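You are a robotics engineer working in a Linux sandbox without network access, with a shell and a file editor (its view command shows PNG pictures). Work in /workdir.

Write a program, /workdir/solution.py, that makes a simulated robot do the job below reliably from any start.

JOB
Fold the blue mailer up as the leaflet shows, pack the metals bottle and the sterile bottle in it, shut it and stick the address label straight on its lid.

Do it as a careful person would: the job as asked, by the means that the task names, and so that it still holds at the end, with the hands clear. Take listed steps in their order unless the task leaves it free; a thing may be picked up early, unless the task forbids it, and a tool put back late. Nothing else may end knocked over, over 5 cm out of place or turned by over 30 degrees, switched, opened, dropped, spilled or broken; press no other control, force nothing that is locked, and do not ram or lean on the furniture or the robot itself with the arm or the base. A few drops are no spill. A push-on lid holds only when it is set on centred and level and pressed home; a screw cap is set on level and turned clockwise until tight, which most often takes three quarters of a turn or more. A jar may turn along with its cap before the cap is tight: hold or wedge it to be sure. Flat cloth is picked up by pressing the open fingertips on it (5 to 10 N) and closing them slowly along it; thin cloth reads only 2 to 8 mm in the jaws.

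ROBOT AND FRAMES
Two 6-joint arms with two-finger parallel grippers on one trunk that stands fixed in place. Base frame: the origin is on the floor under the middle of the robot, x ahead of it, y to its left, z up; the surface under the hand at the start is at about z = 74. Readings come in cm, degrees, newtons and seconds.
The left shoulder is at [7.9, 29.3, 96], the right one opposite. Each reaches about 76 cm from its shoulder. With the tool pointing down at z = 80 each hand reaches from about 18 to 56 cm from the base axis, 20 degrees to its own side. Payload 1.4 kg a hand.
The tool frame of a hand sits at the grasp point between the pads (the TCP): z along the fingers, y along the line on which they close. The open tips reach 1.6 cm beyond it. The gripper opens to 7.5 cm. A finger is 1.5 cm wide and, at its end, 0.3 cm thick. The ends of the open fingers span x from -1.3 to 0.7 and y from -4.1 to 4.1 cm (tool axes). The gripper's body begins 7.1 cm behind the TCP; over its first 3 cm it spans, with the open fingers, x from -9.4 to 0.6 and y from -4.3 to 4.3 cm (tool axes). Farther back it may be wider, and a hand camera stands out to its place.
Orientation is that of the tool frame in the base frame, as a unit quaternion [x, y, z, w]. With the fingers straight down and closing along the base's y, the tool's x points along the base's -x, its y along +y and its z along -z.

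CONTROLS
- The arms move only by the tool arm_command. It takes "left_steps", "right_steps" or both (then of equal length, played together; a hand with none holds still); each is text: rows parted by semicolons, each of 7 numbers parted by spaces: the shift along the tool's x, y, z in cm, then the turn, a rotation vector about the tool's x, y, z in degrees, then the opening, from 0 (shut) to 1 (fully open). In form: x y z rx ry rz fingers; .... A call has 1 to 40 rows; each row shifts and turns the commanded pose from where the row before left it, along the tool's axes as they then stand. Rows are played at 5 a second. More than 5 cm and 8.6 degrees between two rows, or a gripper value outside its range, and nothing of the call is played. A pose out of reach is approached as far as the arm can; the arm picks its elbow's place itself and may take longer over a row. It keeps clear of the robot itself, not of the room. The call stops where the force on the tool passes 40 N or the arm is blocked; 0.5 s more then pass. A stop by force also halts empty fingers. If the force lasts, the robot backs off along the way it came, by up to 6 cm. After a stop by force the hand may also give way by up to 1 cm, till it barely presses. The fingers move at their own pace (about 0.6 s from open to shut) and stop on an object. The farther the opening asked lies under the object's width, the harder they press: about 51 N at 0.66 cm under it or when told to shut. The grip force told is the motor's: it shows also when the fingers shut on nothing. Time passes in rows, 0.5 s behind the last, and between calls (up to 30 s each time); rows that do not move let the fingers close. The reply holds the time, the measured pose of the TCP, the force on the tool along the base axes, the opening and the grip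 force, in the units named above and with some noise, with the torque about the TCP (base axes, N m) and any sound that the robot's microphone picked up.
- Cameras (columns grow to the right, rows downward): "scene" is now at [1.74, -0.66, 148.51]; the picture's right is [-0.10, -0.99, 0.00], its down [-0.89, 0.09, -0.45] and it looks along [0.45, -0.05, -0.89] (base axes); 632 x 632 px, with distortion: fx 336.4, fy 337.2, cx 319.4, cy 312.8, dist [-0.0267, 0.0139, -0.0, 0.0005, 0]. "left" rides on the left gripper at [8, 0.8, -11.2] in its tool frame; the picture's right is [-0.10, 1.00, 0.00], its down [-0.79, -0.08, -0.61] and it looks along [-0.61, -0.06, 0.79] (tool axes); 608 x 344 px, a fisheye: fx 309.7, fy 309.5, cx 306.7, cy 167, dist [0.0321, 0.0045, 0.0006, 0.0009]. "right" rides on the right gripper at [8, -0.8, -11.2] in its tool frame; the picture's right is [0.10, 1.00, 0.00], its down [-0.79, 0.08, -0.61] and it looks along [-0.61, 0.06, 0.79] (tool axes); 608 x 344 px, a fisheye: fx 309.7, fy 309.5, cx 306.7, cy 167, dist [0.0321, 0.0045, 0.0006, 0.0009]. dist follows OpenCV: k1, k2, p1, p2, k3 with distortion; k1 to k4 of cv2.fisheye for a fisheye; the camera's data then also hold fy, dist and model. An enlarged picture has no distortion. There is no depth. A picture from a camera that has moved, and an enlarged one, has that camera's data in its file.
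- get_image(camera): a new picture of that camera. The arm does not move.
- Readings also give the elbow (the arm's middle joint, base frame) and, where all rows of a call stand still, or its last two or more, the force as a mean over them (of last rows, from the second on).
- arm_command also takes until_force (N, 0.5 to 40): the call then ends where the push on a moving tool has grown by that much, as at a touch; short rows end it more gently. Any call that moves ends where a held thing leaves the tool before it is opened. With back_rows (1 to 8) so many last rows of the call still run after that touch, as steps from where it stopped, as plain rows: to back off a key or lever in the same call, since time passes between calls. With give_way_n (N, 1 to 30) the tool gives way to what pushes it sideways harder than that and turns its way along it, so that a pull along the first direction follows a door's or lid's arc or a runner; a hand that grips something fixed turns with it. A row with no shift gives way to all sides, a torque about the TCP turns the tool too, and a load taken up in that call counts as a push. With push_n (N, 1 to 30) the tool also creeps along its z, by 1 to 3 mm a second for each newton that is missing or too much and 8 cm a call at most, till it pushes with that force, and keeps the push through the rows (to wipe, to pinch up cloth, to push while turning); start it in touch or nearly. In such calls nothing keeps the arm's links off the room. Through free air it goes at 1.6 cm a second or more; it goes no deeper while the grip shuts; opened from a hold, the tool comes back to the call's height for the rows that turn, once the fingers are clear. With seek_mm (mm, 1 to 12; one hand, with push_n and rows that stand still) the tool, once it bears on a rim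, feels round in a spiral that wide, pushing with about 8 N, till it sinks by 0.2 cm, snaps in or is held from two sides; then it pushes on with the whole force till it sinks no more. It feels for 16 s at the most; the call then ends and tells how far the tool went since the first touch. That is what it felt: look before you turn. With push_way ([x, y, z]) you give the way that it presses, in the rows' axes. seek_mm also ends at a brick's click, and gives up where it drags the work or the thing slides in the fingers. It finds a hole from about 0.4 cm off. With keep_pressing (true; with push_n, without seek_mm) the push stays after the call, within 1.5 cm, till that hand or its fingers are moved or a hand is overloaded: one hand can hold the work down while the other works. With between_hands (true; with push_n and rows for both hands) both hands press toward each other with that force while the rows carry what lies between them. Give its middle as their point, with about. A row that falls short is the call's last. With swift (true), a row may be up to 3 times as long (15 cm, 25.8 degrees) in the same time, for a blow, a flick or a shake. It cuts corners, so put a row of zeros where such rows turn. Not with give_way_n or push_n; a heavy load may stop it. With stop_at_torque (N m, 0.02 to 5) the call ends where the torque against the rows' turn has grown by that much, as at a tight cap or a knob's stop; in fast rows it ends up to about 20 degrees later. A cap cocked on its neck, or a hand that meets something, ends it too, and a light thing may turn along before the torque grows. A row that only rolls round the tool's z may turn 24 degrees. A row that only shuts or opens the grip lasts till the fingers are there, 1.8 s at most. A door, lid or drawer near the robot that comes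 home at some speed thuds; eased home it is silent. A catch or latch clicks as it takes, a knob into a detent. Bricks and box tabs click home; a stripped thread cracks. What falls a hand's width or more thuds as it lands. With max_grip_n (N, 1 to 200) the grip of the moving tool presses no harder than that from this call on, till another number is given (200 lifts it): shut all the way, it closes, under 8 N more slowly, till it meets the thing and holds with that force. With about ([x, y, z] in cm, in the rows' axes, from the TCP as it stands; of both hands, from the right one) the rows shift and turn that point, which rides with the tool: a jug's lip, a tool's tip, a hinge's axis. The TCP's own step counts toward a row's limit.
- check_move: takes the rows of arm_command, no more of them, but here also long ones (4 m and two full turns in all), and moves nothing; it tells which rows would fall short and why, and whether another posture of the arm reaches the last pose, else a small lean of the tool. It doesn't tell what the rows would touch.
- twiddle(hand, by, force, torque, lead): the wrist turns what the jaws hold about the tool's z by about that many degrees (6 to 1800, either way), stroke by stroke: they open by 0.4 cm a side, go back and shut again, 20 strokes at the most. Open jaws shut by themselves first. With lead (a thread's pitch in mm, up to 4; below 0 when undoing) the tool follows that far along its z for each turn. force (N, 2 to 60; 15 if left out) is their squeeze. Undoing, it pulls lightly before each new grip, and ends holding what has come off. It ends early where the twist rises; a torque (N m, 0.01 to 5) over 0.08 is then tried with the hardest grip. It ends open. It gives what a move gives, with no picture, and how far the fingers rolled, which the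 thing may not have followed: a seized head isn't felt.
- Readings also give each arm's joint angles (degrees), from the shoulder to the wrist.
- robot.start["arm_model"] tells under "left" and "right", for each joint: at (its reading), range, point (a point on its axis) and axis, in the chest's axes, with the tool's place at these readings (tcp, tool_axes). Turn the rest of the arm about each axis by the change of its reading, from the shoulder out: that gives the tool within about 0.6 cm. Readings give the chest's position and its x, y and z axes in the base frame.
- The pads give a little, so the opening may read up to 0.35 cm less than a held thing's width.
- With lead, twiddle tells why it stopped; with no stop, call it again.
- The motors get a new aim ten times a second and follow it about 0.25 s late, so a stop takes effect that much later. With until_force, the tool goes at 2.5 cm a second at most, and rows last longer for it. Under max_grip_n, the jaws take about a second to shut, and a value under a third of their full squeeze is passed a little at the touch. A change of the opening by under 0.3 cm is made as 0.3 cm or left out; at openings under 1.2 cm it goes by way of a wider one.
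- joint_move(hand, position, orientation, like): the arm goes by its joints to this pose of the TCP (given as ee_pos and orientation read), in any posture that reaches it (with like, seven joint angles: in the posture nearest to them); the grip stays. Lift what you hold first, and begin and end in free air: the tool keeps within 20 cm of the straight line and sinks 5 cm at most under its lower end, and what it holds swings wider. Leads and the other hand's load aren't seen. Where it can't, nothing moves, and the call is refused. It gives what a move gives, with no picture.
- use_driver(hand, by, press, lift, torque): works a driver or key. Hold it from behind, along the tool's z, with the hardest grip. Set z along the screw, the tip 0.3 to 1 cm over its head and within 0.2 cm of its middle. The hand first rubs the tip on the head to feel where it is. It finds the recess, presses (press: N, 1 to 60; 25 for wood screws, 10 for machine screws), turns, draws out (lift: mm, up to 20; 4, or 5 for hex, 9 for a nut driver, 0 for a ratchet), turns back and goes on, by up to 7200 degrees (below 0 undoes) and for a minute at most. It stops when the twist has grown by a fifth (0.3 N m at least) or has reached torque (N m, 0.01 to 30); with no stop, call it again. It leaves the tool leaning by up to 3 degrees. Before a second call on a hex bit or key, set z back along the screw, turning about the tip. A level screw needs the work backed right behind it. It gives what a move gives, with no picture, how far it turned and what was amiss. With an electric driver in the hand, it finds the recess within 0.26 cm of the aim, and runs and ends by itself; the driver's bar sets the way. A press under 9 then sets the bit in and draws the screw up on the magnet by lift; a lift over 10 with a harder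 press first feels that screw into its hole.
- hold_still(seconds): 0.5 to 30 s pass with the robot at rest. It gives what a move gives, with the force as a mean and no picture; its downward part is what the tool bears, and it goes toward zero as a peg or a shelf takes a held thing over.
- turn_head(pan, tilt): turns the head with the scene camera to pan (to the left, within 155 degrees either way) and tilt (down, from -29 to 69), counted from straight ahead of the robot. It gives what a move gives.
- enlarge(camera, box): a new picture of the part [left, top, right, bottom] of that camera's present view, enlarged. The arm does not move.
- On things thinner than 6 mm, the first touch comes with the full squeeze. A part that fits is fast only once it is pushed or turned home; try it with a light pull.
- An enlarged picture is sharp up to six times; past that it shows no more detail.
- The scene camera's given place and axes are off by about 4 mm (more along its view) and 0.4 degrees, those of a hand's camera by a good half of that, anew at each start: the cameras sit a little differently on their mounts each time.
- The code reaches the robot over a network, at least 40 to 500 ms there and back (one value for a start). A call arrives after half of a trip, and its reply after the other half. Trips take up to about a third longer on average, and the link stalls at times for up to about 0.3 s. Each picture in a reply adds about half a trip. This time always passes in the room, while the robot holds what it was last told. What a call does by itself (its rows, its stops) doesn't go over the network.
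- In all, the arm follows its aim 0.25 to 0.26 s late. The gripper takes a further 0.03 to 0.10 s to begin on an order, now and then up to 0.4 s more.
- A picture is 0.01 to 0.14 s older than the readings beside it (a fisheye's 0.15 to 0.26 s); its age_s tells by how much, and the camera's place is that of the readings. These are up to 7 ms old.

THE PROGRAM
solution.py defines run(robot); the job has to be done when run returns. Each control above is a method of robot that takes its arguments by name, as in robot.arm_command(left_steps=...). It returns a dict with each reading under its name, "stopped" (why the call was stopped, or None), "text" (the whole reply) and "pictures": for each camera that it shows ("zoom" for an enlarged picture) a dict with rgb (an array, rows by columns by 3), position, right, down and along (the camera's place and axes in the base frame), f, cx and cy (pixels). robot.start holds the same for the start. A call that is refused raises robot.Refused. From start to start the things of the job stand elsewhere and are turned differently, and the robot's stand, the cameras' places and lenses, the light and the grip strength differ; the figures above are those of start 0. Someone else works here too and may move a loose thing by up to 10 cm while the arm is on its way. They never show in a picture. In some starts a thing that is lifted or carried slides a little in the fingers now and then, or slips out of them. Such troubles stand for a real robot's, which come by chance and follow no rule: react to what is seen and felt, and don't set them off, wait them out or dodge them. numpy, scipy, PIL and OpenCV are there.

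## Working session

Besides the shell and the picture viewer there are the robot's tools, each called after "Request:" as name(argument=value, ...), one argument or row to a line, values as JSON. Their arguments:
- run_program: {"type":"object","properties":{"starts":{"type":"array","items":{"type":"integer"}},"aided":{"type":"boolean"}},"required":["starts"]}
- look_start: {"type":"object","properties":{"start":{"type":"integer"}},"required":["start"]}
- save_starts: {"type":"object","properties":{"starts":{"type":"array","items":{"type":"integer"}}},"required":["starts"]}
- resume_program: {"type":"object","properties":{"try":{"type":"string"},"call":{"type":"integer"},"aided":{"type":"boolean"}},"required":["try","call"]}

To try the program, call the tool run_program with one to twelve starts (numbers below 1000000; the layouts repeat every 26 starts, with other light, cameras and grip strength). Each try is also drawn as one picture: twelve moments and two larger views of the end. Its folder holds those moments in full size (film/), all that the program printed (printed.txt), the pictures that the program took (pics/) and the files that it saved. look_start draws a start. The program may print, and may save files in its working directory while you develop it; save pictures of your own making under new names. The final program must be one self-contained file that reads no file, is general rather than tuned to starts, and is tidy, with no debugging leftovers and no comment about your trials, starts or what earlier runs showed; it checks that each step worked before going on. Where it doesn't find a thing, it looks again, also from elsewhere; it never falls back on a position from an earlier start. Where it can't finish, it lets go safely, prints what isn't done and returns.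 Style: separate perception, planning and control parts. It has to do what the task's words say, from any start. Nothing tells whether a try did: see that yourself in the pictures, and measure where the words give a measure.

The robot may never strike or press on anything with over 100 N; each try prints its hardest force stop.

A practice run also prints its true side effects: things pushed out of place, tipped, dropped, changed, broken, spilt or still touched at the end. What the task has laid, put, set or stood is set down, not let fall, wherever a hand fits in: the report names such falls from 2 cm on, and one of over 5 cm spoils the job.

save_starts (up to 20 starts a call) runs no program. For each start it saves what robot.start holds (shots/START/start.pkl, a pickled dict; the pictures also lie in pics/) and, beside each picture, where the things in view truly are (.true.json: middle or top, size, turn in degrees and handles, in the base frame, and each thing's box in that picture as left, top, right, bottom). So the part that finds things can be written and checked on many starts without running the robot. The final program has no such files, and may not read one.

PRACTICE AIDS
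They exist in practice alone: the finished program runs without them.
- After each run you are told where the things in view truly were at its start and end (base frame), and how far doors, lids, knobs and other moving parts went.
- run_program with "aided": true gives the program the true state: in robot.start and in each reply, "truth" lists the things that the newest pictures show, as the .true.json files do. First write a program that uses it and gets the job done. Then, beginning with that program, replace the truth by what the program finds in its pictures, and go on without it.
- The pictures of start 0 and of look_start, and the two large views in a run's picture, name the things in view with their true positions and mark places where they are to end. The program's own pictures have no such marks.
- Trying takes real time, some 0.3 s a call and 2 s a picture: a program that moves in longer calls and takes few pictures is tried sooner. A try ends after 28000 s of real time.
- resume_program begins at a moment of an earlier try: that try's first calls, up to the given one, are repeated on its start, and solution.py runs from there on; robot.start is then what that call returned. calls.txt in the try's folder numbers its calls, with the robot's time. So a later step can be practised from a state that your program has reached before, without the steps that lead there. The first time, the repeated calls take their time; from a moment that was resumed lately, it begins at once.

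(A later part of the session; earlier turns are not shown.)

```bash
cd /workdir && cat p/30_planning.py
```

```text
# ======================================================================================================
# Planning
# ======================================================================================================

def standoff(axes, normal):
    """How far the middle of shut fingertips is from a plane that their corner touches."""
    return 0.6 * abs(axes[:, 0] @ normal) + 0.22 * abs(axes[:, 1] @ normal)


def across(hand, inward, forward=28.0):
    """Tool axes with the jaws' faces parallel to the side creases, leaning back from the lid."""
    return rot(Y, SIDE[hand] * inward) @ attitude(hand, 0, forward)


def by_finger(frame, place, axes, gap, toward, push=(0, 0, 0)):
    """An aim that puts one of the two fingertips, the one that lies farther along toward, at a place."""
    spread = axes[:, 1] * np.sign(axes[:, 1] @ toward)
    return frame.aim(place - spread * gap / 2, axes, gap, push)


def shifted(frame, hand, aim, shifts):
    """The aim at some shifts (u, v, w), with u counted toward the hand's own side."""
    return [aim.but(frame.way(SIDE[hand] * u, v, w)) for u, v, w in shifts]


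def rest_aim(hand, mailer):
    """A place beside and above the mailer where a hand waits."""
    return Frame(39, mailer.origin[1], FACING).aim((SIDE[hand] * 26, -6, 17), attitude(hand, 20, 10, 30))


def park_aim(hand, out=0.0):
    """A place where a hand hides nothing in the middle of the table from the head camera."""
    return Frame(25, 0, FACING).aim((SIDE[hand] * (40 + out), 0, 24 + out / 2), attitude(hand), JAW)


def sighting_aims(blank, hand):
    """Places over the blank, with attitudes like those of the work, from which the hand camera sees its outline."""
    keys = [(12, -5, 8, 40, 30, 35), (5, -6, 7, 28, 24, 88), (3, -1, 8, 10, 0, 90), (8, 4, 9, 0, -5, 15), (-6, 0, 8, 10, 28, 0),
            (4, 0, 7, 0, 30, -10), (10, 0, 7, 62, 20, 0), (8, 9, 8, 55, -8, 0), (10, 5, 8, 45, 40, -45)]
    frame = Frame(max(38.5, blank.origin[0]), blank.origin[1], FACING)
    return [frame.aim((SIDE[hand] * u, v, w), attitude(hand, *lean), JAW) for u, v, w, *lean in keys]


# ---- Reach and room ----

HAND_CORNERS = np.array([(x, y, z) for x in (-9.4, 0.6) for y in (-4.5, 4.5) for z in (-8.7, -12)] + [(8, 0, -12.8)])
SPARE = 5.0


def room(chain, aim):
    """By how many degrees the arm keeps from its limits at an aim; under SPARE where the hand would meet the trunk."""
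    corners = aim.tip + HAND_CORNERS @ aim.axes.T
    from_trunk = np.maximum(corners[:, 0] - 21, corners[:, 2] - 89).min()
    return min(SPARE + 4 * from_trunk, chain.closed_form(aim.tcp, aim.axes)[1])


LEANS = sorted([(pitch, 0, 0) for pitch in range(-24, 49, 2)]
               + [lean for lean in itertools.product((-16, -8, 0, 8, 16, 24), (-12, -6, 0, 6, 12), (-10, -5, 0, 5, 10)) if any(lean[1:])],
               key=lambda lean: np.linalg.norm(np.multiply(lean, (1, 1.3, 1.3))))


def within_reach(chain, aim):
    """The aim, leaned about the fingertips as little as keeps the arm from its limits."""
    pitch = unit(np.cross(aim.tip - chain.points[0], Z))
    about = np.column_stack([pitch, np.cross(Z, pitch), Z])
    for lean in LEANS:
        leaned = Aim(aim.tip, turn_of(about @ lean) @ aim.axes, aim.gap, aim.push, aim.twist)
        if room(chain, leaned) >= SPARE:
            return leaned
    raise Trouble(f'{aim.tip.round()} is out of reach')


def swing(chain, start, end):
    """Aims along a straight line on which the tool turns as it would in a move by the joints."""
    a, b = (chain.closed_form(aim.tcp, aim.axes)[0] for aim in (start, end))
    count = int(max(np.abs(b - a)[3:].max() / 15, np.linalg.norm(end.tip - start.tip) / 3.4)) + 1
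    straight = np.abs(b - a)[3:].max() < 50
    between = [start.toward(end, part) if straight else
               Aim(start.tip + part * (end.tip - start.tip), chain.pose(a + part * (b - a))[1], start.toward(end, part).gap)
               for part in np.arange(1, count) / count]
    return between + [end]


def arm_balls(chain, aim, hand):
    """Balls (x, y, z, radius) that cover the forearm, the wrist, the gripper's motor and its camera."""
    _, _, joints, axes = chain.links(chain.closed_form(aim.tcp, aim.axes)[0])
    camera = np.array([8, -0.8 * SIDE[hand], -12.8])
    on_tool = [(-4.4, 0, -14, 3.6), (-4.4, 0, -16.6, 3.6), (-4.4, 0, -19, 3.6), (*camera, 2.1), (5, 0, -13.9, 1), (2, 0, -15, 1)]
    balls = [(*(aim.tip + aim.axes @ ball[:3]), ball[3]) for ball in np.array(on_tool)]
    wrist = np.array(balls[1][:3])
    out = axes[4] * np.sign(np.cross(axes[4], wrist - joints[3]) @ np.cross(Z, wrist - joints[0]))
    balls += [(*(wrist + out * length), 3.4) for length in (2.7, 5.5)]
    balls += [(*(wrist + part * (joints[3] - wrist)), 3.6) for part in (0.33, 0.67, 1)]
    return np.array(balls + [(*(joints[3] + part * (joints[2] - joints[3])), 4) for part in np.arange(1, 9) / 8])


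def gripper_points(aim):
    outline = [(x, y * (4.5 if depth > 8 else aim.gap / 2 + 0.25 * depth), -depth)
               for depth in (0, 3, 6, 8.7, 12) for y in (-1, 1) for x in np.linspace(0.6, max(-9.4, -0.6 - 0.93 * depth), 3)]
    return aim.tip + np.array(outline) @ aim.axes.T


def clearance(chain, hand, aim, balls):
    """How far a hand and its forearm keep from some balls."""
    if not len(balls):
        return np.inf
    points, radii = balls[:, :3], balls[:, 3]
    x, y, z = ((points - aim.tip) @ aim.axes).T
    half_width = np.minimum(4.5, aim.gap / 2 + np.maximum(0.22 - 0.177 * z, -0.41 - 0.387 * z) + 4.5 * (z < -8.7))
    gripper = np.max([x - 0.6, (0.93 * z - 0.6 - x) * 0.73, -9.4 - x, abs(y) - half_width, z, -12 - z], 0)
    arm = arm_balls(chain, aim, hand)
    return min((gripper - radii).min(), (cdist(arm[:, :3], points) - radii - arm[:, 3:]).min())


def distance(points, balls):
    return (cdist(points, balls[:, :3]) - balls[:, 3]).min(initial=np.inf)


def bottle_balls(bottle):
    return bottle.balls(grid([0], (-1.8, 0, 1.8), [1.5]), 2.1)


def card_balls(mailer, above=0.0):
    points = mailer.cloud()
    points = points[points[:, 2] >= TABLE + above]
    return np.c_[points, np.zeros(len(points))]


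class Bench:
    """The table's near edge, and what stands on the table besides the mailer."""

    def __init__(self):
        self.edge, self.leaflet, self.feeder, self.bottles = 20.0, np.zeros((0, 3)), None, {}

    def fixed(self):
        """Balls that cover the things which have to stay where they are."""
        balls = [np.c_[self.leaflet + (1.2 + 0.3 * w, 0, w), np.full(len(self.leaflet), 1.2)] for w in (0, 4, 8, 12, 16, 20)]
        if self.feeder is not None:
            balls.append(self.feeder.balls(grid(np.linspace(-4.8, 4.8, 5), np.linspace(-0.2, 9, 5), (0, 3.2, 6.3)), 1.4))
        return np.vstack(balls)

    def loose(self, without=None):
        return np.vstack([np.zeros((0, 4))] + [bottle_balls(bottle) for name, bottle in self.bottles.items() if name != without])

    def balls(self, without=None):
        return np.vstack([self.fixed(), self.loose(without)])


class Surroundings:
    """What one arm has to keep clear of: the table, the other arm and some balls."""

    def __init__(self, chain, hand, other_chain, other_aim, balls):
        self.chain, self.hand = chain, hand
        gripper = gripper_points(other_aim)
        self.balls = np.vstack([balls, np.c_[gripper, np.zeros(len(gripper))],
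                                arm_balls(other_chain, other_aim, OTHER[hand]) + (0, 0, 0, 2)])

    def clearance(self, aim):
        if room(self.chain, aim) < 0:
            return -5.0
        arm = arm_balls(self.chain, aim, self.hand)
        lowest = min((arm[:, 2] - arm[:, 3]).min(), gripper_points(aim)[:, 2].min())
        return min(lowest - TABLE, clearance(self.chain, self.hand, aim, self.balls))

    def route(self, start, end, wanted=2.5):
        """Aims for a short way from start to end that keeps clear; near its ends it only has to gain room."""
        side, chain = SIDE[self.hand], self.chain
        shifts = np.array([(0, 0, 0), (0, 0, 6), (0, -5, 6), (7, 0, 4), (7, -5, 8), (0, -8, 11), (0, 0, 14), (13, -5, 12),
                           (13, 3, 6), (6, -8, 18)]) * (side, 1, 1) @ rot(Z, -90).T
        limits = [(aim.tip, min(wanted, self.clearance(aim)) - 0.3) for aim in (start, end)]

        def lack(aims):
            worst = 0.0
            for aim in aims:
                need = min(wanted, *(least + 0.2 * np.linalg.norm(aim.tip - tip) for tip, least in limits))
                worst = max(worst, need - self.clearance(aim))
            return worst

        def stations(aim):
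            found = []
            for shift in [*shifts, -8 * aim.axes[:, 2]]:
                try:
                    station = within_reach(chain, aim.but(shift))
                except Trouble:
                    continue
                found.append((station, lack(swing(chain, aim, station)), np.linalg.norm(shift)))
            return found

        pairs = sorted(itertools.product(stations(start), stations(end)),
                       key=lambda pair: 30 * max(pair[0][1], pair[1][1]) + pair[0][2] + pair[1][2]
                       + np.linalg.norm(pair[0][0].tip - pair[1][0].tip))
        best = (np.inf, None)
        for (a, lack_a, _), (b, lack_b, _) in pairs:
            if max(lack_a, lack_b) < best[0]:
                middle = swing(chain, a, b)
                worst = max(lack_a, lack_b, lack(middle))
                if worst < best[0]:
                    best = (worst, [a, *middle, end])
                if worst <= 0:
                    break
        return best[1], best[0]


def best_place(chains, mailer, bench, needs, from_edge=6.0):
    """Where the mailer is best moved to for a step, and what that costs; needs holds each hand's aims in that step."""
    card, fixed, loose = mailer.cloud()[::3], bench.fixed(), bench.loose()

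    def shift_cost(shift):
        ahead = mailer.origin[0] + shift[0] - bench.edge
        return ((4 + 0.2 * np.linalg.norm(shift)) * shift.any() + 30 * max(0, from_edge - ahead) + 1.5 * max(0, 8 - ahead)
                + 10 * max(0, 1.5 - distance(card + shift, fixed)) + 3 * (distance(card + shift, loose) < 1.5))

    def cost(shift, total, limit):
        for hand, aims in needs.items():
            aims = [aim.but(shift) for aim in aims]
            total += max(0, 9 - min(room(chains[hand], aim) for aim in aims)) ** 2 / 10
            if total < limit:
                total += 6 * max(0, 2 - min(clearance(chains[hand], hand, aim, fixed) for aim in aims)) ** 1.5
        return total

    shifts = np.vstack([np.zeros(3), grid(np.arange(30, 50), np.arange(-14, 23, 2), [TABLE]) - mailer.origin])
    least, best = np.inf, None
    for first, shift in sorted(((shift_cost(shift), shift) for shift in shifts), key=lambda pair: pair[0]):
        total = cost(shift, first, least) if first < least else first
        if total < least:
            least, best = total, shift
    return mailer.moved(*(mailer.origin + best)[:2], mailer.yaw), least


# ---- Sliding the mailer ----

MIDDLE = np.array([0, 4.0, 0])
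PRESS_SPOTS = np.array([spot for spot in grid(np.arange(-18, 19, 3), np.arange(-8, 25, 3))
                        if (panel_at(spot + grid((-1.4, 0, 1.4), (-1.4, 0, 1.4))) >= 0).all()])


def dragging(aims, press):
    """Aims for fingertips that press on card and drag it along, with the force that this takes."""
    return [aim.but(push=0.3 * press * (aim.tip - before.tip) / max(0.3, np.linalg.norm(aim.tip - before.tip)) - press * Z)
            for before, aim in zip(aims, aims[1:])]


def straight_path(start, middle, turn):
    """Poses of the mailer on a straight slide that takes its middle to a point and turns it about that."""
    first = start.world(MIDDLE)
    count = int(max(np.linalg.norm(middle - first) / 2, abs(turn) / 8)) + 1
    return [start.moved(*(first + part * (middle - first) - rot(Z, start.yaw + part * turn) @ MIDDLE)[:2], start.yaw + part * turn)
            for part in np.linspace(0, 1, count + 1)]


def turning_path(start, goal, bench):
    """Poses of the flat blank on a short way to a goal that keeps it on the table and clear of what stands there."""
    rim = np.c_[np.vstack([points[::4] for points in SCATTER.values()]), np.zeros(sum(len(p[::4]) for p in SCATTER.values()))]
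    fixed, loose = bench.fixed(), bench.loose()
    fixed = fixed[fixed[:, 2] < TABLE + 1]
    end, turn = goal.world(MIDDLE), wrap(goal.yaw - start.yaw)
    turns = [turn] + [turn - np.copysign(360, turn)] * bool(abs(turn) > 110)
    paths = [straight_path(start, end, turn) for turn in turns]
    for turn, via, share in itertools.product(turns, grid(range(34, 55, 4), range(-6, 23, 4), [TABLE]), (0, 0.5, 1)):
        first = straight_path(start, via, share * turn)
        paths.append(first + straight_path(first[-1], end, (1 - share) * turn)[1:])

    def cost(path):
        cards = [pose.world(rim) for pose in path]
        return len(path) + 3 * (distance(np.vstack(cards[::2]), loose) < 1.5) + sum(
            3 * max(0, 1.5 - distance(card, fixed)) + 2 * max(0, bench.edge + 10 - pose.world(MIDDLE)[0])
            for pose, card in zip(path, cards))

    least, best = np.inf, None
    for path in sorted(paths, key=len):
        total = cost(path) if len(path) < least else np.inf
        if total < least:
            least, best = total, path
    return best


def turning_stroke(chains, path, bench):
    """Aims with which a fingertip of each hand, pressed on the flat blank, takes it farthest along a path."""
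    places = np.array([pose.world(np.c_[PRESS_SPOTS, np.full(len(PRESS_SPOTS), CARD + 0.35)]) for pose in path])
    axes, fixed = {hand: rot(Z, FACING) @ attitude(hand, 22, 15, 60) for hand in HANDS}, bench.fixed()

    def steps(hand, tips):
        def fits(aim):
            return (aim.tip[0] > bench.edge + 1.5 and room(chains[hand], aim) > 8
                    and clearance(chains[hand], hand, aim, fixed) > 1)
        return len(list(itertools.takewhile(fits, (Aim(tip, axes[hand], 0) for tip in tips))))

    left, right = (np.array([steps(hand, tips) for tips in places.transpose(1, 0, 2)]) for hand in HANDS)
    abreast = np.cumprod(places[:, :, None, 1] - places[:, None, :, 1] > 12, axis=0).sum(0)
    span = cdist(PRESS_SPOTS, PRESS_SPOTS)
    counts = np.minimum(np.minimum(left[:, None], right), abreast) * (span > 17)
    pair = np.unravel_index((counts - abs(span - 24) / 20).argmax(), counts.shape)
    if counts[pair] < 2:
        raise Trouble('the hands cannot get at the blank to turn it')
    return {hand: [Aim(tip, axes[hand], 0) for tip in places[:counts[pair], spot]] for hand, spot in zip(HANDS, pair)}


PIN_APPROACH = [(0, -3, 10), (0, -0.5, 4), (0, 0, 1)]


def base_pin(mailer, hand, out=4.6, gap=5.5):
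    """Two fingertips standing on the base, clear of raised walls; on the lid if that is shut."""
    axes = across(hand, 0)
    height = LID_TOP if mailer.angles['lid'] > 75 else CARD
    return mailer.aim((SIDE[hand] * out, -0.8, height + standoff(axes, Z)), axes, gap)
< truncated lines 308-402 >
...0, 15.5, 55, 10, 0), (50, 8, 14.5, 55, 0, 0), (80, 7, 12, 58, -10, 0),
                        (108, 6.5, 10.5, 55, -10, 0)],
               [(4, 0, 8), (4, 0, 0)], [(2, 1, -0.5), (10, 1, 0)], flat_pin(1, -2.3, 4.5, 38, 20), 20, 2, 1)
FRONT_OVER = Fold('front', [(8, 5.5, -10.1, 20, 25, 90), (45, 5.5, -9.6, 25, 25, 90), (72, 5.5, -9.35, 30, 24, 88),
                            (96, 5.5, -8.9, 32, 20, 85), (130, 5.5, -9.0, 35, 10, 80), (168, 5.5, -9.2, 35, 0, 75)],
                  [(0, -1.8, 9), (0, -1.8, 1), (0, -1.8, 0)], [(0, -1.5, 0), (3, -1.5, 8)], flat_pin(3, 2.2, 4, 35), 20, 2, 0.8)
BACK_OVER = Fold('back', [(44, 7.5, 14.5, 55, 0, 0), (80, 6.5, 13, 58, -10, 0), (110, 6.5, 11.5, 55, -10, 0),
                          (134, 6.5, 9.6, 50, -10, 0), (154, 6.5, 9.2, 45, -10, 0)],
                 [(8, 0, 8), (8, 0, 0)], [(2, 1, 0), (11, 1, 3)], flat_pin(16.2, 0, 7.5, 38), 30, 2, 1)
BACK_EAR = Fold('back ear', [(-38, 13.4, 7.2, 50, 10, 0), (0, 13, 7.2, 50, 5, 0), (35, 13, 7.2, 50, 5, -15),
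                             (70, 13, 7.2, 50, 20, -30), (105, 13, 7.2, 50, 40, -45), (146, 13, 7.2, 42, 50, -60)],
                [(7, 0, 10), (4, 0, 2)], [(3, 0, 2), (8, 0, 9)])
FRONT_EAR = Fold('front ear', [(-50, 13, -7.4, 20, 25, 50), (0, 13, -7.4, 25, 30, 45), (35, 13, -7.4, 32, 32, 45),
                               (70, 13, -7.4, 40, 30, 35), (105, 13, -7.4, 45, 22, 40), (146, 13, -7.4, 50, 10, 55)],
                 [(7, 0, 10), (4, 0, 2)], [(3, 0, 2), (8, 0, 9)])
TUCK = Fold('tuck', [(-30, 3.5, 23.7, 55, -10, 0), (40, 3.5, 23.7, 55, -10, 0), (80, 3.5, 23.5, 52, -5, 0), (110, 3.5, 23.2, 48, 5, 0)],
            [(4, 2, 5), (0, 0, 0)], [(4, 1, 5)], lead=4)


class Prising:
    """Lifts the edge of a flat flap: one finger stands just behind its crease, the other takes the edge up."""

    def __init__(self, mailer, hand, flap):
        side = SIDE[hand]
        self.mailer, self.hand = mailer, hand
        crease, self.outward, self.width, self.upright, behind, squeeze, self.press, self.grip = {
            'front': ((side * 2.8, -5.3, 0), -Y, 5.0, attitude(hand, 10, 0, 90), 1.4, 0.5, 26, 16),
            'back': ((side * 11.0, 5.3, 0), Y, 4.8, attitude(hand, 0, 0, 90), 1.4, 0.5, 24, 14),
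            'back ear': ((side * 9.35, 7.3, 0), side * X, 4.95, attitude(hand, 0, 20, 0), 1.2, 0.7, 20, 12),
            'inner': ((side * 14.58, 0.3, 0), side * X, 5.39, attitude(hand, 0, 29, 0), 1.2, 0.9, 20, 12),
        }[flap]
        self.foot = crease - behind * self.outward + Z * (CARD + standoff(self.upright, Z))
        self.span, self.shut = self.width + behind, self.width - squeeze

    def aim(self, tilt, spread=0.0, height=0.0, press=0.0, gap=None, load=0.5):
        """Spread is the room between the edge and the outer finger; load is that finger's share of the press."""
        lift, span = rot(np.cross(self.outward, Z), tilt), self.span + spread
        aim = self.mailer.aim(self.foot + height * Z + lift @ self.outward * span / 2, lift @ self.upright,
                              span if gap is None else gap, -press * Z)
        aim.twist = np.cross(self.mailer.axes @ lift @ self.outward * span * (load - 0.5), aim.push)
        return aim

    def needs(self, top):
        return {self.hand: [self.aim(-1, 0.6), self.aim(top / 2), self.aim(top)]}


class SideWall:
    """Rolls one side wall over its ears.

    The hand of that side curls the wall up, pinches it double to break its inner crease, and then keeps it upright
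    with one finger behind it and one on top. The other hand pinches the inner wall home, and the finger on top
    presses the tabs into their slots.
    """

    def __init__(self, mailer, hand):
        self.mailer, self.hand, self.side = mailer, hand, SIDE[hand]

    def curl(self):
        side, name, aims = self.side, self.hand + ' inner', []
        keys = np.array([(6, 0, 4.7, 50), (25, 6, 4.5, 50), (50, 22, 4.2, 50), (96, 56, 3.6, 46)])
        for total in np.arange(6, 97, 6):
            outer, reach, inward = [np.interp(total, keys[:, 0], column) for column in keys[:, 1:].T]
            top = max(0, total - outer - 15) * 0.35
            state = self.mailer.folded({self.hand + ' outer': outer, self.hand + ' top': top, name: total - outer - top})
            axes = across(self.hand, inward, 25)
            place = behind_panel(state, name, np.array([side * (15.06 + reach), 0.5]), axes)
            place[2] = max(place[2], standoff(axes, Z) + 0.35)
            aims.append(self.mailer.aim(place, axes, 0, total / 200 * state.normal(name)))
        return aims

    def astride(self, out, v, w, lean, gap, inward=0.0, down=0.0):
        """The own hand's outer fingertip is so far out from the upright wall, and its other one farther in."""
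        axes = across(self.hand, lean, np.interp(lean, (0, 68), (28, 22)))
        return by_finger(self.mailer, (self.side * (9.75 + out), v, w), axes, gap, self.side * X,
                         (-self.side * inward, 0, -down))

    def double(self):
        keys = [(7.85, 0.5, 2.8, 46, 7.5), (4.05, 0, 2.9, 50, 7.5, 1), (1.15, -0.5, 3.1, 52, 6, 1.5), (0, -1, 2.9, 47, 5.1, 2.5),
                (0, -1, 2.8, 34, 4.4, 2.5), (0, -1.5, 2.7, 22, 3.4, 1), (0.2, -1.5, 2.5, 13, 2), (0.4, -1.5, 2.4, 10, 0.85)]
        return [self.astride(*key) for key in keys]

    def mount(self):
        keys = [(0.2, -1.5, 2.5, 13, 2), (0, -1, 2.7, 22, 3.6, 1), (0, 0.5, 2.7, 45, 4.4, 2.5), (0, 1.7, 2.6, 68, 3.6, 3.5),
                (0, 1.7, 1.9, 68, 3.6, 4, 3), (0, 1.7, 1.8, 68, 3.6, 3, 7)]
        return [self.astride(*key) for key in keys]

    def pinch(self):
        """Aims for the other hand, whose inner finger leads the inner wall down."""
        axes = across(OTHER[self.hand], 7)
        keys = [(6, 7, 4.8), (6, 4.9, 4.8), (6.3, 3.7, 4.4), (6.9, 2.9, 3.6), (8, 2.4, 2.1), (9, 2.2, 1.0)]
        return [by_finger(self.mailer, (self.side * u, -2.4, w), axes, gap, -self.side * X) for u, w, gap in keys]

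    def needs(self):
        own = shifted(self.mailer, self.hand, self.curl()[0], [(2, 0, 0)]) + self.curl()[::5] + self.double()[:3] + self.mount()[-1:]
        return {self.hand: own, OTHER[self.hand]: [base_pin(self.mailer, OTHER[self.hand]), *self.pinch()[::2]]}


def astride_lid(mailer, hand, out, before, gap, heading=0.0, push=(0, 0, 0)):
    """Jaws that come from the side; the front fingertip is so far out from the wing's crease and before the lid."""
    lean = mailer.angles['back'] + mailer.angles['lid'] - 90
    place = mailer.on('lid', SIDE[hand] * (8.76 + out), 14.7, before)
    axes = rot(X, lean) @ rot(Z, SIDE[hand] * heading) @ attitude(hand, np.interp(out, (-1, 2), (72, 62)), 0, 90)
    return by_finger(mailer, place, axes, gap, -Y, push)


def wing_wrap(mailer, hand):
    """Aims on which the front finger takes a wing round its crease till the jaws could pinch it to the lid."""
    aims = [astride_lid(mailer, hand, 2.7, -behind, 5.5) for behind in (3.4, 2.7, 2, 1.4, 0.7)]
    for angle in range(0, 141, 14):
        normal = mailer.folded({hand + ' wing': angle}).normal(hand + ' wing')
        force = crease_stiffness(hand + ' wing') * (angle - rest_after(angle)) / 2.7
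        gap = np.interp(angle, (100, 140), (5.5, 2.6))
        aims.append(astride_lid(mailer, hand, 2.7 * cos(angle), 2.7 * sin(angle), gap, 0, force * normal))
    return aims


def lid_flap_needs(mailer, hand):
    """The aims for the two wings, and for the tuck flap if this hand folds it."""
    needs = {each: [astride_lid(mailer, each, 8, 3, 6), *wing_wrap(mailer, each)[::5]] for each in HANDS}
    return needs | {hand: needs[hand] + TUCK.needs(mailer, hand)[hand]}


def backstop(mailer, hand):
    """Open jaws flat against the back wall, with the lower fingertip standing on the table."""
    return by_finger(mailer, (SIDE[hand] * 3.5, 6.0, 0.25), attitude(hand, 60), 5, -Z)


class Shutting:
    """One finger leads the tuck flap in behind the front wall; the other follows on the lid and presses it home."""

    ALONG = 4.3
    LEAN = 30

    def __init__(self, mailer, hand):
        self.mailer, self.hand, self.u = mailer, hand, -SIDE[hand] * self.ALONG

    def _state(self, lid, tuck):
        return self.mailer.folded({'lid': lid + 90 - self.mailer.angles['back'], 'tuck': tuck})

    def _axes(self, tilt):
        return attitude(self.hand, self.LEAN, tilt, 90)

    def leading(self):
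        first = self.mailer.angles['tuck']
        keys = np.array([(self.mailer.angles['lid'] - 8, first), (25, first), (42, first + 4), (51, 80), (56, 96), (61, 110),
                         (65, 114), (70, 112)])
        aims = []
        for step in np.linspace(0, 7, 22):
            lid, tuck = (np.interp(step, range(8), column) for column in keys.T)
            state = self._state(lid, tuck)
            front, rear = state.on('tuck', self.u, 23.4, -0.25), state.on('lid', self.u, 18.0, -0.5)
            axes = self._axes(max(np.interp(lid, (0, 50), (20, -5)), angle_about(X, Y, rear - front)))
            push = (crease_stiffness('tuck') * (tuck - first) / 2.8 * 0.8 * state.normal('tuck')
                    + max(0, lid) / 80 * state.normal('lid'))
            aims.append(by_finger(self.mailer, front, axes, np.linalg.norm(rear - front), -Y, push))
        return aims

    def pressing(self):
        keys = [(70, 30, 3.6, 1.5), (71, 22, 5.2, 1), (76, 15, 5.5, 1.5), (83, 10, 5.5, 2), (90, 8, 5.5, 3), (91, 8, 5.5, 8)]
        return [by_finger(self.mailer, self._state(lid, 90).on('lid', self.u, 18.0, -0.4), self._axes(tilt), gap, Y, -force * Z)
                for lid, tilt, gap, force in keys]

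    def needs(self):
        other = OTHER[self.hand]
        stop = backstop(self.mailer, other)
        return {self.hand: self.leading()[::5] + self.pressing()[-1:], other: [stop, *shifted(self.mailer, other, stop, [(5, 2, 2)])]}


# ---- Bottles and label ----

def bottle_grip(bottle, hand, lean, end=0.0, askew=0.0, tilt=0.0):
    """Open jaws about a lying bottle, leaning toward one of its ends; they may be askew and tilted across it."""
    axes = rot(Z, end + askew) @ rot(Y, tilt) @ attitude(hand, 0, lean)
    return bottle.aim(np.array([0, -0.7, 2.1 + 2.5 * abs(sin(tilt))]) + TIP * axes[:, 2], axes, 7.0)


class Carry:
    """How a hand takes a bottle to a goal: the grip, and the bottle's places on the way as shifts from the goal."""

    HOVER = 7.0

    def __init__(self, hand, grip, goal, way):
        self.hand, self.grip, self.goal, self.way = hand, grip, goal, way

    def taking(self, bottle):
        aim = bottle_grip(bottle, self.hand, *self.grip)
        return [aim.but(self.HOVER * Z - 2 * aim.axes[:, 2]), aim.but(3.5 * Z), aim]

    def setting(self):
        lean, end, _, tilt = self.grip
        aim = bottle_grip(self.goal, self.hand, lean, end).but(2.5 * abs(sin(tilt)) * Z, gap=0)
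        return [aim.but(shift) for shift in self.way]


def plan_carry(chain, hand, bottle, goals, leans, balls):
    """The plainest grip with which a bottle can be taken to the first possible of some goals; None if there is none.

    Each goal is a frame for the bottle with the shifts that lead to it.
    """
    grips = sorted(itertools.product(leans, (0, 180), (0, -15, 15, -30, 30), (0, -12, 12, -24, 24)),
                   key=lambda grip: abs(grip[0] - leans[0]) / 3 + abs(grip[2]) + 2 * abs(grip[3]))

    def fits(aims, least):
        return all(room(chain, aim) > 8 and clearance(chain, hand, aim, balls) > least for aim in aims)

    for grip in grips:
        if fits(Carry(hand, grip, None, None).taking(bottle), 0.6):
            for goal, way in goals:
                carry = Carry(hand, grip, goal, way)
                if fits(carry.setting(), 0.2):
                    return carry
    return None


def spots_aside(hand, bottle, bench, others, card):
    """Goals for a bottle that are out of the way of some points of card, the best first."""
    spots = grid(np.arange(max(33, bench.edge + 7), 56, 3), -SIDE[hand] * np.arange(40, 53, 4), [TABLE])
    spots = [spot for spot in spots if distance([spot], others) > 7 and cdist([spot], card).min() > 7]
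    spots.sort(key=lambda spot: abs(spot[0] - 44) / 2 - abs(spot[1]) + 0.1 * np.linalg.norm(spot - bottle.origin))
    return [(Frame(*spot[:2], yaw), [4.3 * Z, 0.8 * Z, 0 * Z]) for spot in spots[:6] for yaw in (-90, 90, -60, 120, -120, 60)]


def spots_inside(mailer, hand, u):
    """Goals for a bottle in the mailer, either way round; the way leads over the side wall, before the lid's wing."""
    side = SIDE[hand]
    way = [(side * 20 - u, -4, 4.3), (side * 15 - u, -3.8, 6.6), (0, -3.4, 6.6), (0, -0.9, 6.2), (0, 0, 2), (0, 0, CARD)]
    return [(Frame(*mailer.world((u, 0.4, 0))[:2], mailer.yaw + turn), [mailer.way(*shift) for shift in way]) for turn in (0, 180)]


PACKING_LEANS = (40, 34)
SLOT = 2.9


def packing_needs(mailer, hand):
    return [aim for u in (-SLOT, SLOT)
            for aim in Carry(hand, (PACKING_LEANS[0], 0, 0, 0), *spots_inside(mailer, hand, u)[0]).setting()[2::3]]


class LabelGrip:
    """A pinch on the label's free end by its faces.

    The jaws lie in a plane through that end, which rises toward the hand by the pitch and is twisted about the
    label's length. In this plane the fingers are turned by the heading.
    """

    DEPTH = 1.4

    def __init__(self, heading, pitch, twist=0.0):
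        self.pitch = pitch
        self.along = rot(X, -pitch) @ Y
        self.axes = rot(X, -pitch) @ rot(Y, twist) @ rot(Z, heading) @ np.column_stack([X, -Z, Y])

    def at(self, frame, place, gap=0.0):
        """The aim that has the lower fingertip at a place; the frame's v runs along the label from its free end."""
        return by_finger(frame, np.asarray(place, float) - 0.15 * self.along, self.axes, gap, -Z)

    def taking(self, label):
        under = np.array([0, -4, FEEDER_TOP]) + self.DEPTH * self.along
        held = np.array([0, -1.65, FEEDER_TOP]) - (2.35 - self.DEPTH) * self.along
        return [self.at(label, under - (0, 3, 0.1), 3.6), self.at(label, under - (0, 0.1, 0.1), 3.6),
                self.at(label, (under + held) / 2 + (0, 0, 0.1), 1.7), self.at(label, held)]

    def peeling(self, label):
        return [self.at(label, (0, self.DEPTH - 4 + 0.45 * rise, FEEDER_TOP + rise)) for rise in (1, 6, 9)]

    def laying(self, mailer):
        """Aims that set the label's far edge on the lid and then lower the held end."""
        edge, free = np.array([LABEL_PLACE, 4, LID_TOP]), 8 - self.DEPTH
        touch = edge - free * self.along
        down = [edge - free * rot(X, -slope) @ Y + (0, 0.005 * (self.pitch - slope), 0) for slope in np.linspace(self.pitch, 5, 5)[1:]]
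        return [self.at(mailer, place) for place in [touch + 4 * Z, touch + 0.6 * Z, touch, *down]]


def on_label(mailer, hand, v):
    """Shut fingertips on the middle line of the label's place."""
    axes = attitude(hand, 22, 0, 90)
    return mailer.aim((LABEL_PLACE, v, LID_TOP + standoff(axes, Z)), axes, 0)
```

```bash
cd /workdir && sed -n 300,406p p/30_planning.py
```

```text
PIN_APPROACH = [(0, -3, 10), (0, -0.5, 4), (0, 0, 1)]


def base_pin(mailer, hand, out=4.6, gap=5.5):
    """Two fingertips standing on the base, clear of raised walls; on the lid if that is shut."""
    axes = across(hand, 0)
    height = LID_TOP if mailer.angles['lid'] > 75 else CARD
    return mailer.aim((SIDE[hand] * out, -0.8, height + standoff(axes, Z)), axes, gap)


def flat_pin(u, v, gap, lean, heading=0.0):
    """Gives the function that stands two fingertips on a flat panel; u is counted toward the hand's own side."""
    def pin(mailer, hand):
        axes = rot(Z, -SIDE[hand] * heading) @ attitude(hand, lean, 0, 90)
        return mailer.aim((SIDE[hand] * u, v, CARD + standoff(axes, Z)), axes, gap)
    return pin


# ---- Folding ----

def rest_after(angle):
    """The angle to which a crease springs back after it was bent so far."""
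    return max(0.0, 0.55 * angle - 3.7)


SHUT_FINGERS = np.array([(x, side * (0.22 + 0.177 * depth), -depth) for depth in np.arange(0, 3.01, 0.05)
                         for x in (0.6, -0.6 - 0.93 * depth) for side in (-1, 1)])


def behind_panel(state, name, spot, axes):
    """Where shut fingertips are, level with a flat spot of a panel, when the fingers touch it from outside."""
    _, _, away, outline = PANELS[name]
    turn = state.frame(name)[0]
    points = SHUT_FINGERS @ axes.T @ turn
    under = points[:, :2] @ away <= max(0.1, *(np.array(outline) - spot) @ away)
    return state.on(name, *spot, -CARD / 2 - points[under, 2].max())


def crease_stiffness(name):
    """N cm for each degree; it goes with the crease's length."""
    _, crease, away, outline = PANELS[name]
    points = np.array(outline)
    on_crease = points[np.abs((points - crease) @ away) < 0.05]
    return 0.013 * np.ptp(on_crease @ (away[1], away[0]))


@dataclasses.dataclass
class Fold:
    """How shut fingers push a panel round its crease while the other hand, at its pin, holds the mailer down.

    Each key holds the panel's angle, the flat place (u, v) that is touched, and the tool's attitude. Before and after
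    are shifts from the first and the last aim. Each u is counted toward the pushing hand's own side.
    """

    panel: str
    keys: list
    before: list
    after: list
    pin: object = base_pin
    force: float = 24
    lead: int = 3
    speed: float = 1.2

    def name(self, hand):
        return self.panel if self.panel in PANELS else f'{hand} {self.panel}'

    def in_reach(self, chain, mailer, hand):
        """This fold, with the least change of each key's attitude that keeps the arm from its limits."""
        changes = sorted(itertools.product((0, -8, 8, -16), range(-15, 31, 5), (0, -15, 15)),
                         key=lambda change: np.linalg.norm(np.multiply(change, (1, 1, 0.6))))
        name, keys = self.name(hand), []
        for angle, u, v, *lean in self.keys:
            place = mailer.folded({name: angle}).on(name, SIDE[hand] * u, v, -0.6)
            change = max(changes, key=lambda c: min(8, room(chain, mailer.aim(place, attitude(hand, *np.add(lean, c))))))
            keys.append((angle, u, v, *np.add(lean, change)))
        return dataclasses.replace(self, keys=keys)

    def aims(self, mailer, hand):
        """Aims that lead to the panel, push it round, let it come back gently, and lead away."""
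        name, keys = self.name(hand), np.array(self.keys, float)
        _, crease, away, _ = PANELS[name]
        now, last = mailer.angles[name], keys[-1, 0]

        def aim(angle, strain, binding=0.0):
            u, v, *lean = [np.interp(angle, keys[:, 0], column) for column in keys[:, 1:].T]
            state, axes, spot = mailer.folded({name: angle}), attitude(hand, *lean), np.array([SIDE[hand] * u, v])
            place = behind_panel(state, name, spot, axes)
            place[2] = max(place[2], standoff(axes, Z) + 0.35)
            torque = crease_stiffness(name) * max(0, strain) + binding * (name in ('front', 'back'))
            return mailer.aim(place, axes, 0, torque / ((spot - crease) @ away) * state.normal(name))

        rest = max(rest_after(last), now)
        forth = [aim(a, min(a - now, a - rest_after(a)), np.interp(a, (126, 148), (0, 18)))
                 for a in np.r_[np.arange(min(keys[0, 0], now - 3), last - 2, 6), last]]
        back = [aim(a, 0.7 * (a - rest)) for a in np.arange(last - 6, min(rest - 8, last - 7), -6)]
        return shifted(mailer, hand, forth[0], self.before), forth, back, shifted(mailer, hand, back[-1], self.after)

    def needs(self, mailer, hand):
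        before, forth, _, after = self.aims(mailer, hand)
        return {hand: [before[-1], *forth[::5], forth[-1], after[-1]], OTHER[hand]: [self.pin(mailer, OTHER[hand])]}


BACK_UP = Fold('back', [(8, 11.3, 16, 55, 15, 0), (30, 10, 15.5, 55, 10, 0), (50, 8, 14.5, 55, 0, 0), (80, 7, 12, 58, -10, 0),
                        (108, 6.5, 10.5, 55, -10, 0)],
               [(4, 0, 8), (4, 0, 0)], [(2, 1, -0.5), (10, 1, 0)], flat_pin(1, -2.3, 4.5, 38, 20), 20, 2, 1)
FRONT_OVER = Fold('front', [(8, 5.5, -10.1, 20, 25, 90), (45, 5.5, -9.6, 25, 25, 90), (72, 5.5, -9.35, 30, 24, 88),
                            (96, 5.5, -8.9, 32, 20, 85), (130, 5.5, -9.0, 35, 10, 80), (168, 5.5, -9.2, 35, 0, 75)],
```

```bash
cd /workdir && cat p/40_control.py
```

```text
# ======================================================================================================
# Control
# ======================================================================================================

class Stopped(Trouble):
    """The robot stopped a move; the hands that moved no longer press."""


class Arm:
    """One arm: where it truly is, where it is aimed, and the commands that take it there.

    The joints are soft and stick, so each is commanded beyond its goal by its dead band, in the way that it
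    moves, and further by the angle that makes the wanted push. The dead band grows with the joint's load.
    """

    STIFFNESS = np.array([80, 80, 80, 10, 10, 10.0])
    BAND_PER_LOAD = np.array([.12, .12, .12, .5, .8, .8])
    TRIM_LIMIT = np.array([1.2, 1.5, 1.5, 5, 5, 3])

    def __init__(self, start, hand):
        self.hand, self.chain, self.errors = hand, Chain(start, hand), Errors()
        self.bands = {1: np.array([.45, .1, .12, .5, .65, .75]), -1: -np.array([.45, .48, .4, .7, .88, .82])}
        self.lessons = {1: np.ones(6), -1: np.ones(6)}
        self.sense, self.travel, self.band, self.trim, self.torque = np.zeros((5, 6))
        self.read(start)
        self.command, self.goal, self.sent = self.q.copy(), self.q.copy(), self.reading
        self.aim = self.actual.but(gap=min(JAW, self.gap))

    def read(self, reply):
        def value(name):
            return reply[f'{self.hand}_{name}']

        self.reading = np.array(value('ee_pos')), Rotation.from_quat(value('orientation')).as_matrix()
        self.q = self.chain.solve(*self.reading, np.array(value('joint angles'))[Chain.USED])[0]
        self.gap, self.grip, self.force = value('opening'), value('finger_force'), np.array(value('wrist_force'))

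    def slack(self, q, sense):
        return self.errors.slack(self.chain.load(q) - self.torque, sense)

    @property
    def actual(self):
        p, r = self.chain.pose(self.q + self.slack(self.q, self.sense))
        return Aim(p + TIP * r[:, 2] + self.errors.base, r, self.gap)

    def believe(self, errors):
        self.errors = errors
        self.aim = self.actual.but(gap=self.aim.gap)
        self.goal = self.q.copy()

    def commands(self, way):
        """The pose to command for each aim of a way."""
        poses, turned_at = [], self.goal if self.trim.any() else self.q
        self.travel = np.zeros(6)
        for aim in way:
            _, axes, jac = self.chain.jacobian(self.goal)
            self.torque = jac.T @ np.r_[aim.push, aim.twist + np.cross(TIP * axes[:, 2], aim.push)] / 100
            slack = self.slack(self.goal, self.sense / 2)
            self.goal = self.chain.solve(aim.tcp - self.errors.base, aim.axes, self.goal + slack)[0] - slack
            step = self.goal - turned_at
            moves = np.abs(step) > 0.06
            sense = np.where(moves, np.sign(step), self.sense)
            self.travel = self.travel * (sense == self.sense) + np.abs(step) * moves
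            self.sense, turned_at = sense, np.where(moves, self.goal, turned_at)
            self.band = (self.bands[1] * (sense > 0) + self.bands[-1] * (sense < 0)
                         + sense * self.BAND_PER_LOAD * np.abs(self.chain.load(self.goal) - self.torque))
            command = (self.goal + self.band - self.errors.backlash * sense / 2 + self.trim
                       + np.degrees(self.torque / self.STIFFNESS))
            self.command = np.clip(command, self.chain.limits[:, 0] + 0.3, self.chain.limits[:, 1] - 0.3)
            poses.append((*self.chain.pose(self.command), aim.gap))
        self.aim = way[-1]
        return poses

    def learn_bands(self, q_before):
        """After a move through free air, the lag of each joint that moved is its dead band."""
        moved = (self.travel > 0.8) & (np.abs(self.q - q_before) > 0.5)
        for sense, band in self.bands.items():
            taught = moved & (self.sense == sense)
            self.lessons[sense] = np.minimum(self.lessons[sense] + taught, 8)
            band += np.clip(self.command - self.q - self.band, -0.6, 0.6) * taught / self.lessons[sense]

    def take_up_lag(self, gain=0.8):
        """Adds what the joints lag behind their goal to the commands that follow."""
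        lag = self.goal - self.errors.backlash * self.sense / 2 - self.q
        self.trim = np.clip(self.trim + gain * lag, -self.TRIM_LIMIT, self.TRIM_LIMIT)

    def lost_track(self):
        return np.abs(self.command - self.q - self.band).max() > 3.0

    def way(self, aims, speed, turn, rows):
        """One aim a row from the present aim through the given ones, easing out at the end."""
        way, last = [self.aim], self.aim
        for aim in aims:
            aim = within_reach(self.chain, aim.with_gap(last.gap) if aim.gap is None else aim)
            count = rows or int(np.ceil(max(np.linalg.norm(aim.tcp - last.tcp) / speed,
                                            np.linalg.norm(rotvec_of(last.axes.T @ aim.axes)) / turn,
                                            np.linalg.norm(aim.push - last.push) / 4, 1) - 1e-6))
            way += [last.toward(aim, (i + 1) / count) for i in range(count)]
            last = aim
        before = Aim(way[-2].tip, way[-2].axes, last.gap, last.push, last.twist)
        size = max(np.linalg.norm(last.tcp - before.tcp) / 0.35, np.linalg.norm(rotvec_of(before.axes.T @ last.axes)))
        parts = (.5, .8, .93) if size > 3 else (.6, .88) if size > 1.5 else ()
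        return way[1:-1] + [before.toward(last, part) for part in parts] + [last]


class Body:
    """The robot's two arms and cameras."""

    FULL_GRIP = 200

    def __init__(self, robot):
        self.robot = robot
        self.arms = {hand: Arm(robot.start, hand) for hand in HANDS}
        self.reply = robot.start
        self.head_error = np.zeros(6)
        self.head_picture = None

    def call(self, control, **arguments):
        self.reply = getattr(self.robot, control)(**arguments)
        if 'left_ee_pos' in self.reply:
            for arm in self.arms.values():
                arm.read(self.reply)
        return self.reply

    def turn_head(self, pan, tilt):
        self.call('turn_head', pan=pan, tilt=tilt)
        return self.overview()

    def overview(self):
        self.head_picture = self.call('get_image', camera='scene')['pictures']['scene']
        return View(self.head_picture, self.head_error)

    def zoom(self, centre, half):
        """An enlarged picture of the head camera that shows so many cm to each side of a point."""
        whole = View(self.head_picture, self.head_error)
        size = np.array(whole.rgb.shape[1::-1])
        side = min(size.min(), int(2 * half * whole.focal[0] / ((centre - whole.pose[0]) @ whole.pose[1][:, 2])))
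        corner = np.clip(whole.project(centre) - side / 2, 0, size - side).astype(int)
        reply = self.call('enlarge', camera='scene', box=[*corner.tolist(), *(corner + side).tolist()])
        return View(reply['pictures']['zoom'], self.head_error)

    def hand_view(self, hand):
        self.call('hold_still', seconds=0.5)
        return View(self.call('get_image', camera=hand)['pictures'][hand])

    def heard(self, sound):
        """How often the sound was heard during the last call."""
        return sum(line.count(sound) for line in self.reply['text'].splitlines() if line.startswith('heard'))

    def move(self, aims, speed=2.0, turn=5.0, rows=None, grip=FULL_GRIP, free=False, trimmed=False):
        """Takes each hand through its aims; speed and turn are per row."""
        before = {hand: self.arms[hand].q.copy() for hand in aims}
        for hand in aims:
            self.arms[hand].trim *= trimmed
        poses = {hand: self.arms[hand].commands(self.arms[hand].way(way if isinstance(way, list) else [way],
                                                                    speed, turn, rows))
                 for hand, way in aims.items()}
        self._play(self._in_step(poses), grip)
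        if free:
            for hand in aims:
                arm = self.arms[hand]
                if arm.lost_track():
                    self.reset(hand)
                else:
                    arm.learn_bands(before[hand])

    def follow(self, hand, aims, lead=2, **options):
        """Takes a hand along aims against a load, never aiming far ahead of where it has got to.

        Gives the number of the aim that was reached.
        """
        arm, reached, aimed = self.arms[hand], 0, -1
        tips = np.array([aim.tip for aim in aims])
        for _ in range(len(aims) // lead + 6):
            aimed, first = min(max(aimed, reached + lead), len(aims) - 1), aimed + 1
            self.move({hand: aims[min(first, aimed):aimed + 1]}, trimmed=True, **options)
            reached = int(np.linalg.norm(tips - arm.actual.tip, axis=1).argmin())
            self.watch(hand, aimed, reached)
            if reached == len(aims) - 1:
                break
            if reached > aimed:
                arm.trim /= 2
            else:
                arm.take_up_lag()
        return reached

    def reset(self, hand):
        """Commands the arm's present pose outright, so that the robot's aim is known again."""
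        arm = self.arms[hand]
        pose = arm.reading
        try:
            self.call('joint_move', hand=hand, position=pose[0].tolist(),
                      orientation=Rotation.from_matrix(pose[1]).as_quat().tolist())
        except self.robot.Refused:
            pose = arm.chain.pose(arm.q + arm.band)
        arm.sent, arm.command = pose, arm.chain.solve(*pose, arm.q)[0]
        arm.believe(arm.errors)

    def _in_step(self, poses):
        """The hands' poses as lists of equal length, with steps that are too long divided."""
        rows, last = {hand: [] for hand in poses}, {hand: self.arms[hand].sent for hand in poses}
        for i in range(max(map(len, poses.values()))):
            goal = {hand: way[min(i, len(way) - 1)] for hand, way in poses.items()}
            turn = {hand: rotvec_of(last[hand][1].T @ goal[hand][1]) for hand in poses}
            count = 1 + int(max(max(np.linalg.norm(goal[hand][0] - last[hand][0]) / 4.8,
                                    np.linalg.norm(turn[hand]) / 8.3) for hand in poses))
            for hand in poses:
                (p, r), (end, _, gap) = last[hand][:2], goal[hand]
                rows[hand] += [(p + (end - p) * k / count, r @ turn_of(turn[hand] * k / count), gap)
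                               for k in range(1, count + 1)]
            last = goal
        return rows

    def _play(self, rows, grip):
        for first in range(0, max(map(len, rows.values())), 40):
            steps = {}
            for hand, way in rows.items():
                arm, text = self.arms[hand], []
                for p, r, gap in way[first:first + 40]:
                    at, axes = arm.sent
                    numbers = [*axes.T @ (p - at), *rotvec_of(axes.T @ r), np.clip(gap / JAW, 0, 1)]
                    text.append(' '.join(f'{number:.4f}' for number in numbers))
                    arm.sent = p, r
                steps[hand + '_steps'] = ';'.join(text)
            stopped = self.call('arm_command', max_grip_n=grip, **steps)['stopped']
            if stopped:
                pushes = {hand: arm.aim.push for hand, arm in self.arms.items() if hand not in rows}
                for arm in self.arms.values():
                    arm.sent, arm.command = arm.reading, arm.q.copy()
                    arm.believe(arm.errors)
                for hand, push in pushes.items():
                    if push.any():
                        self.move({hand: self.arms[hand].aim.but(push=push)})
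                raise Stopped(stopped)
```

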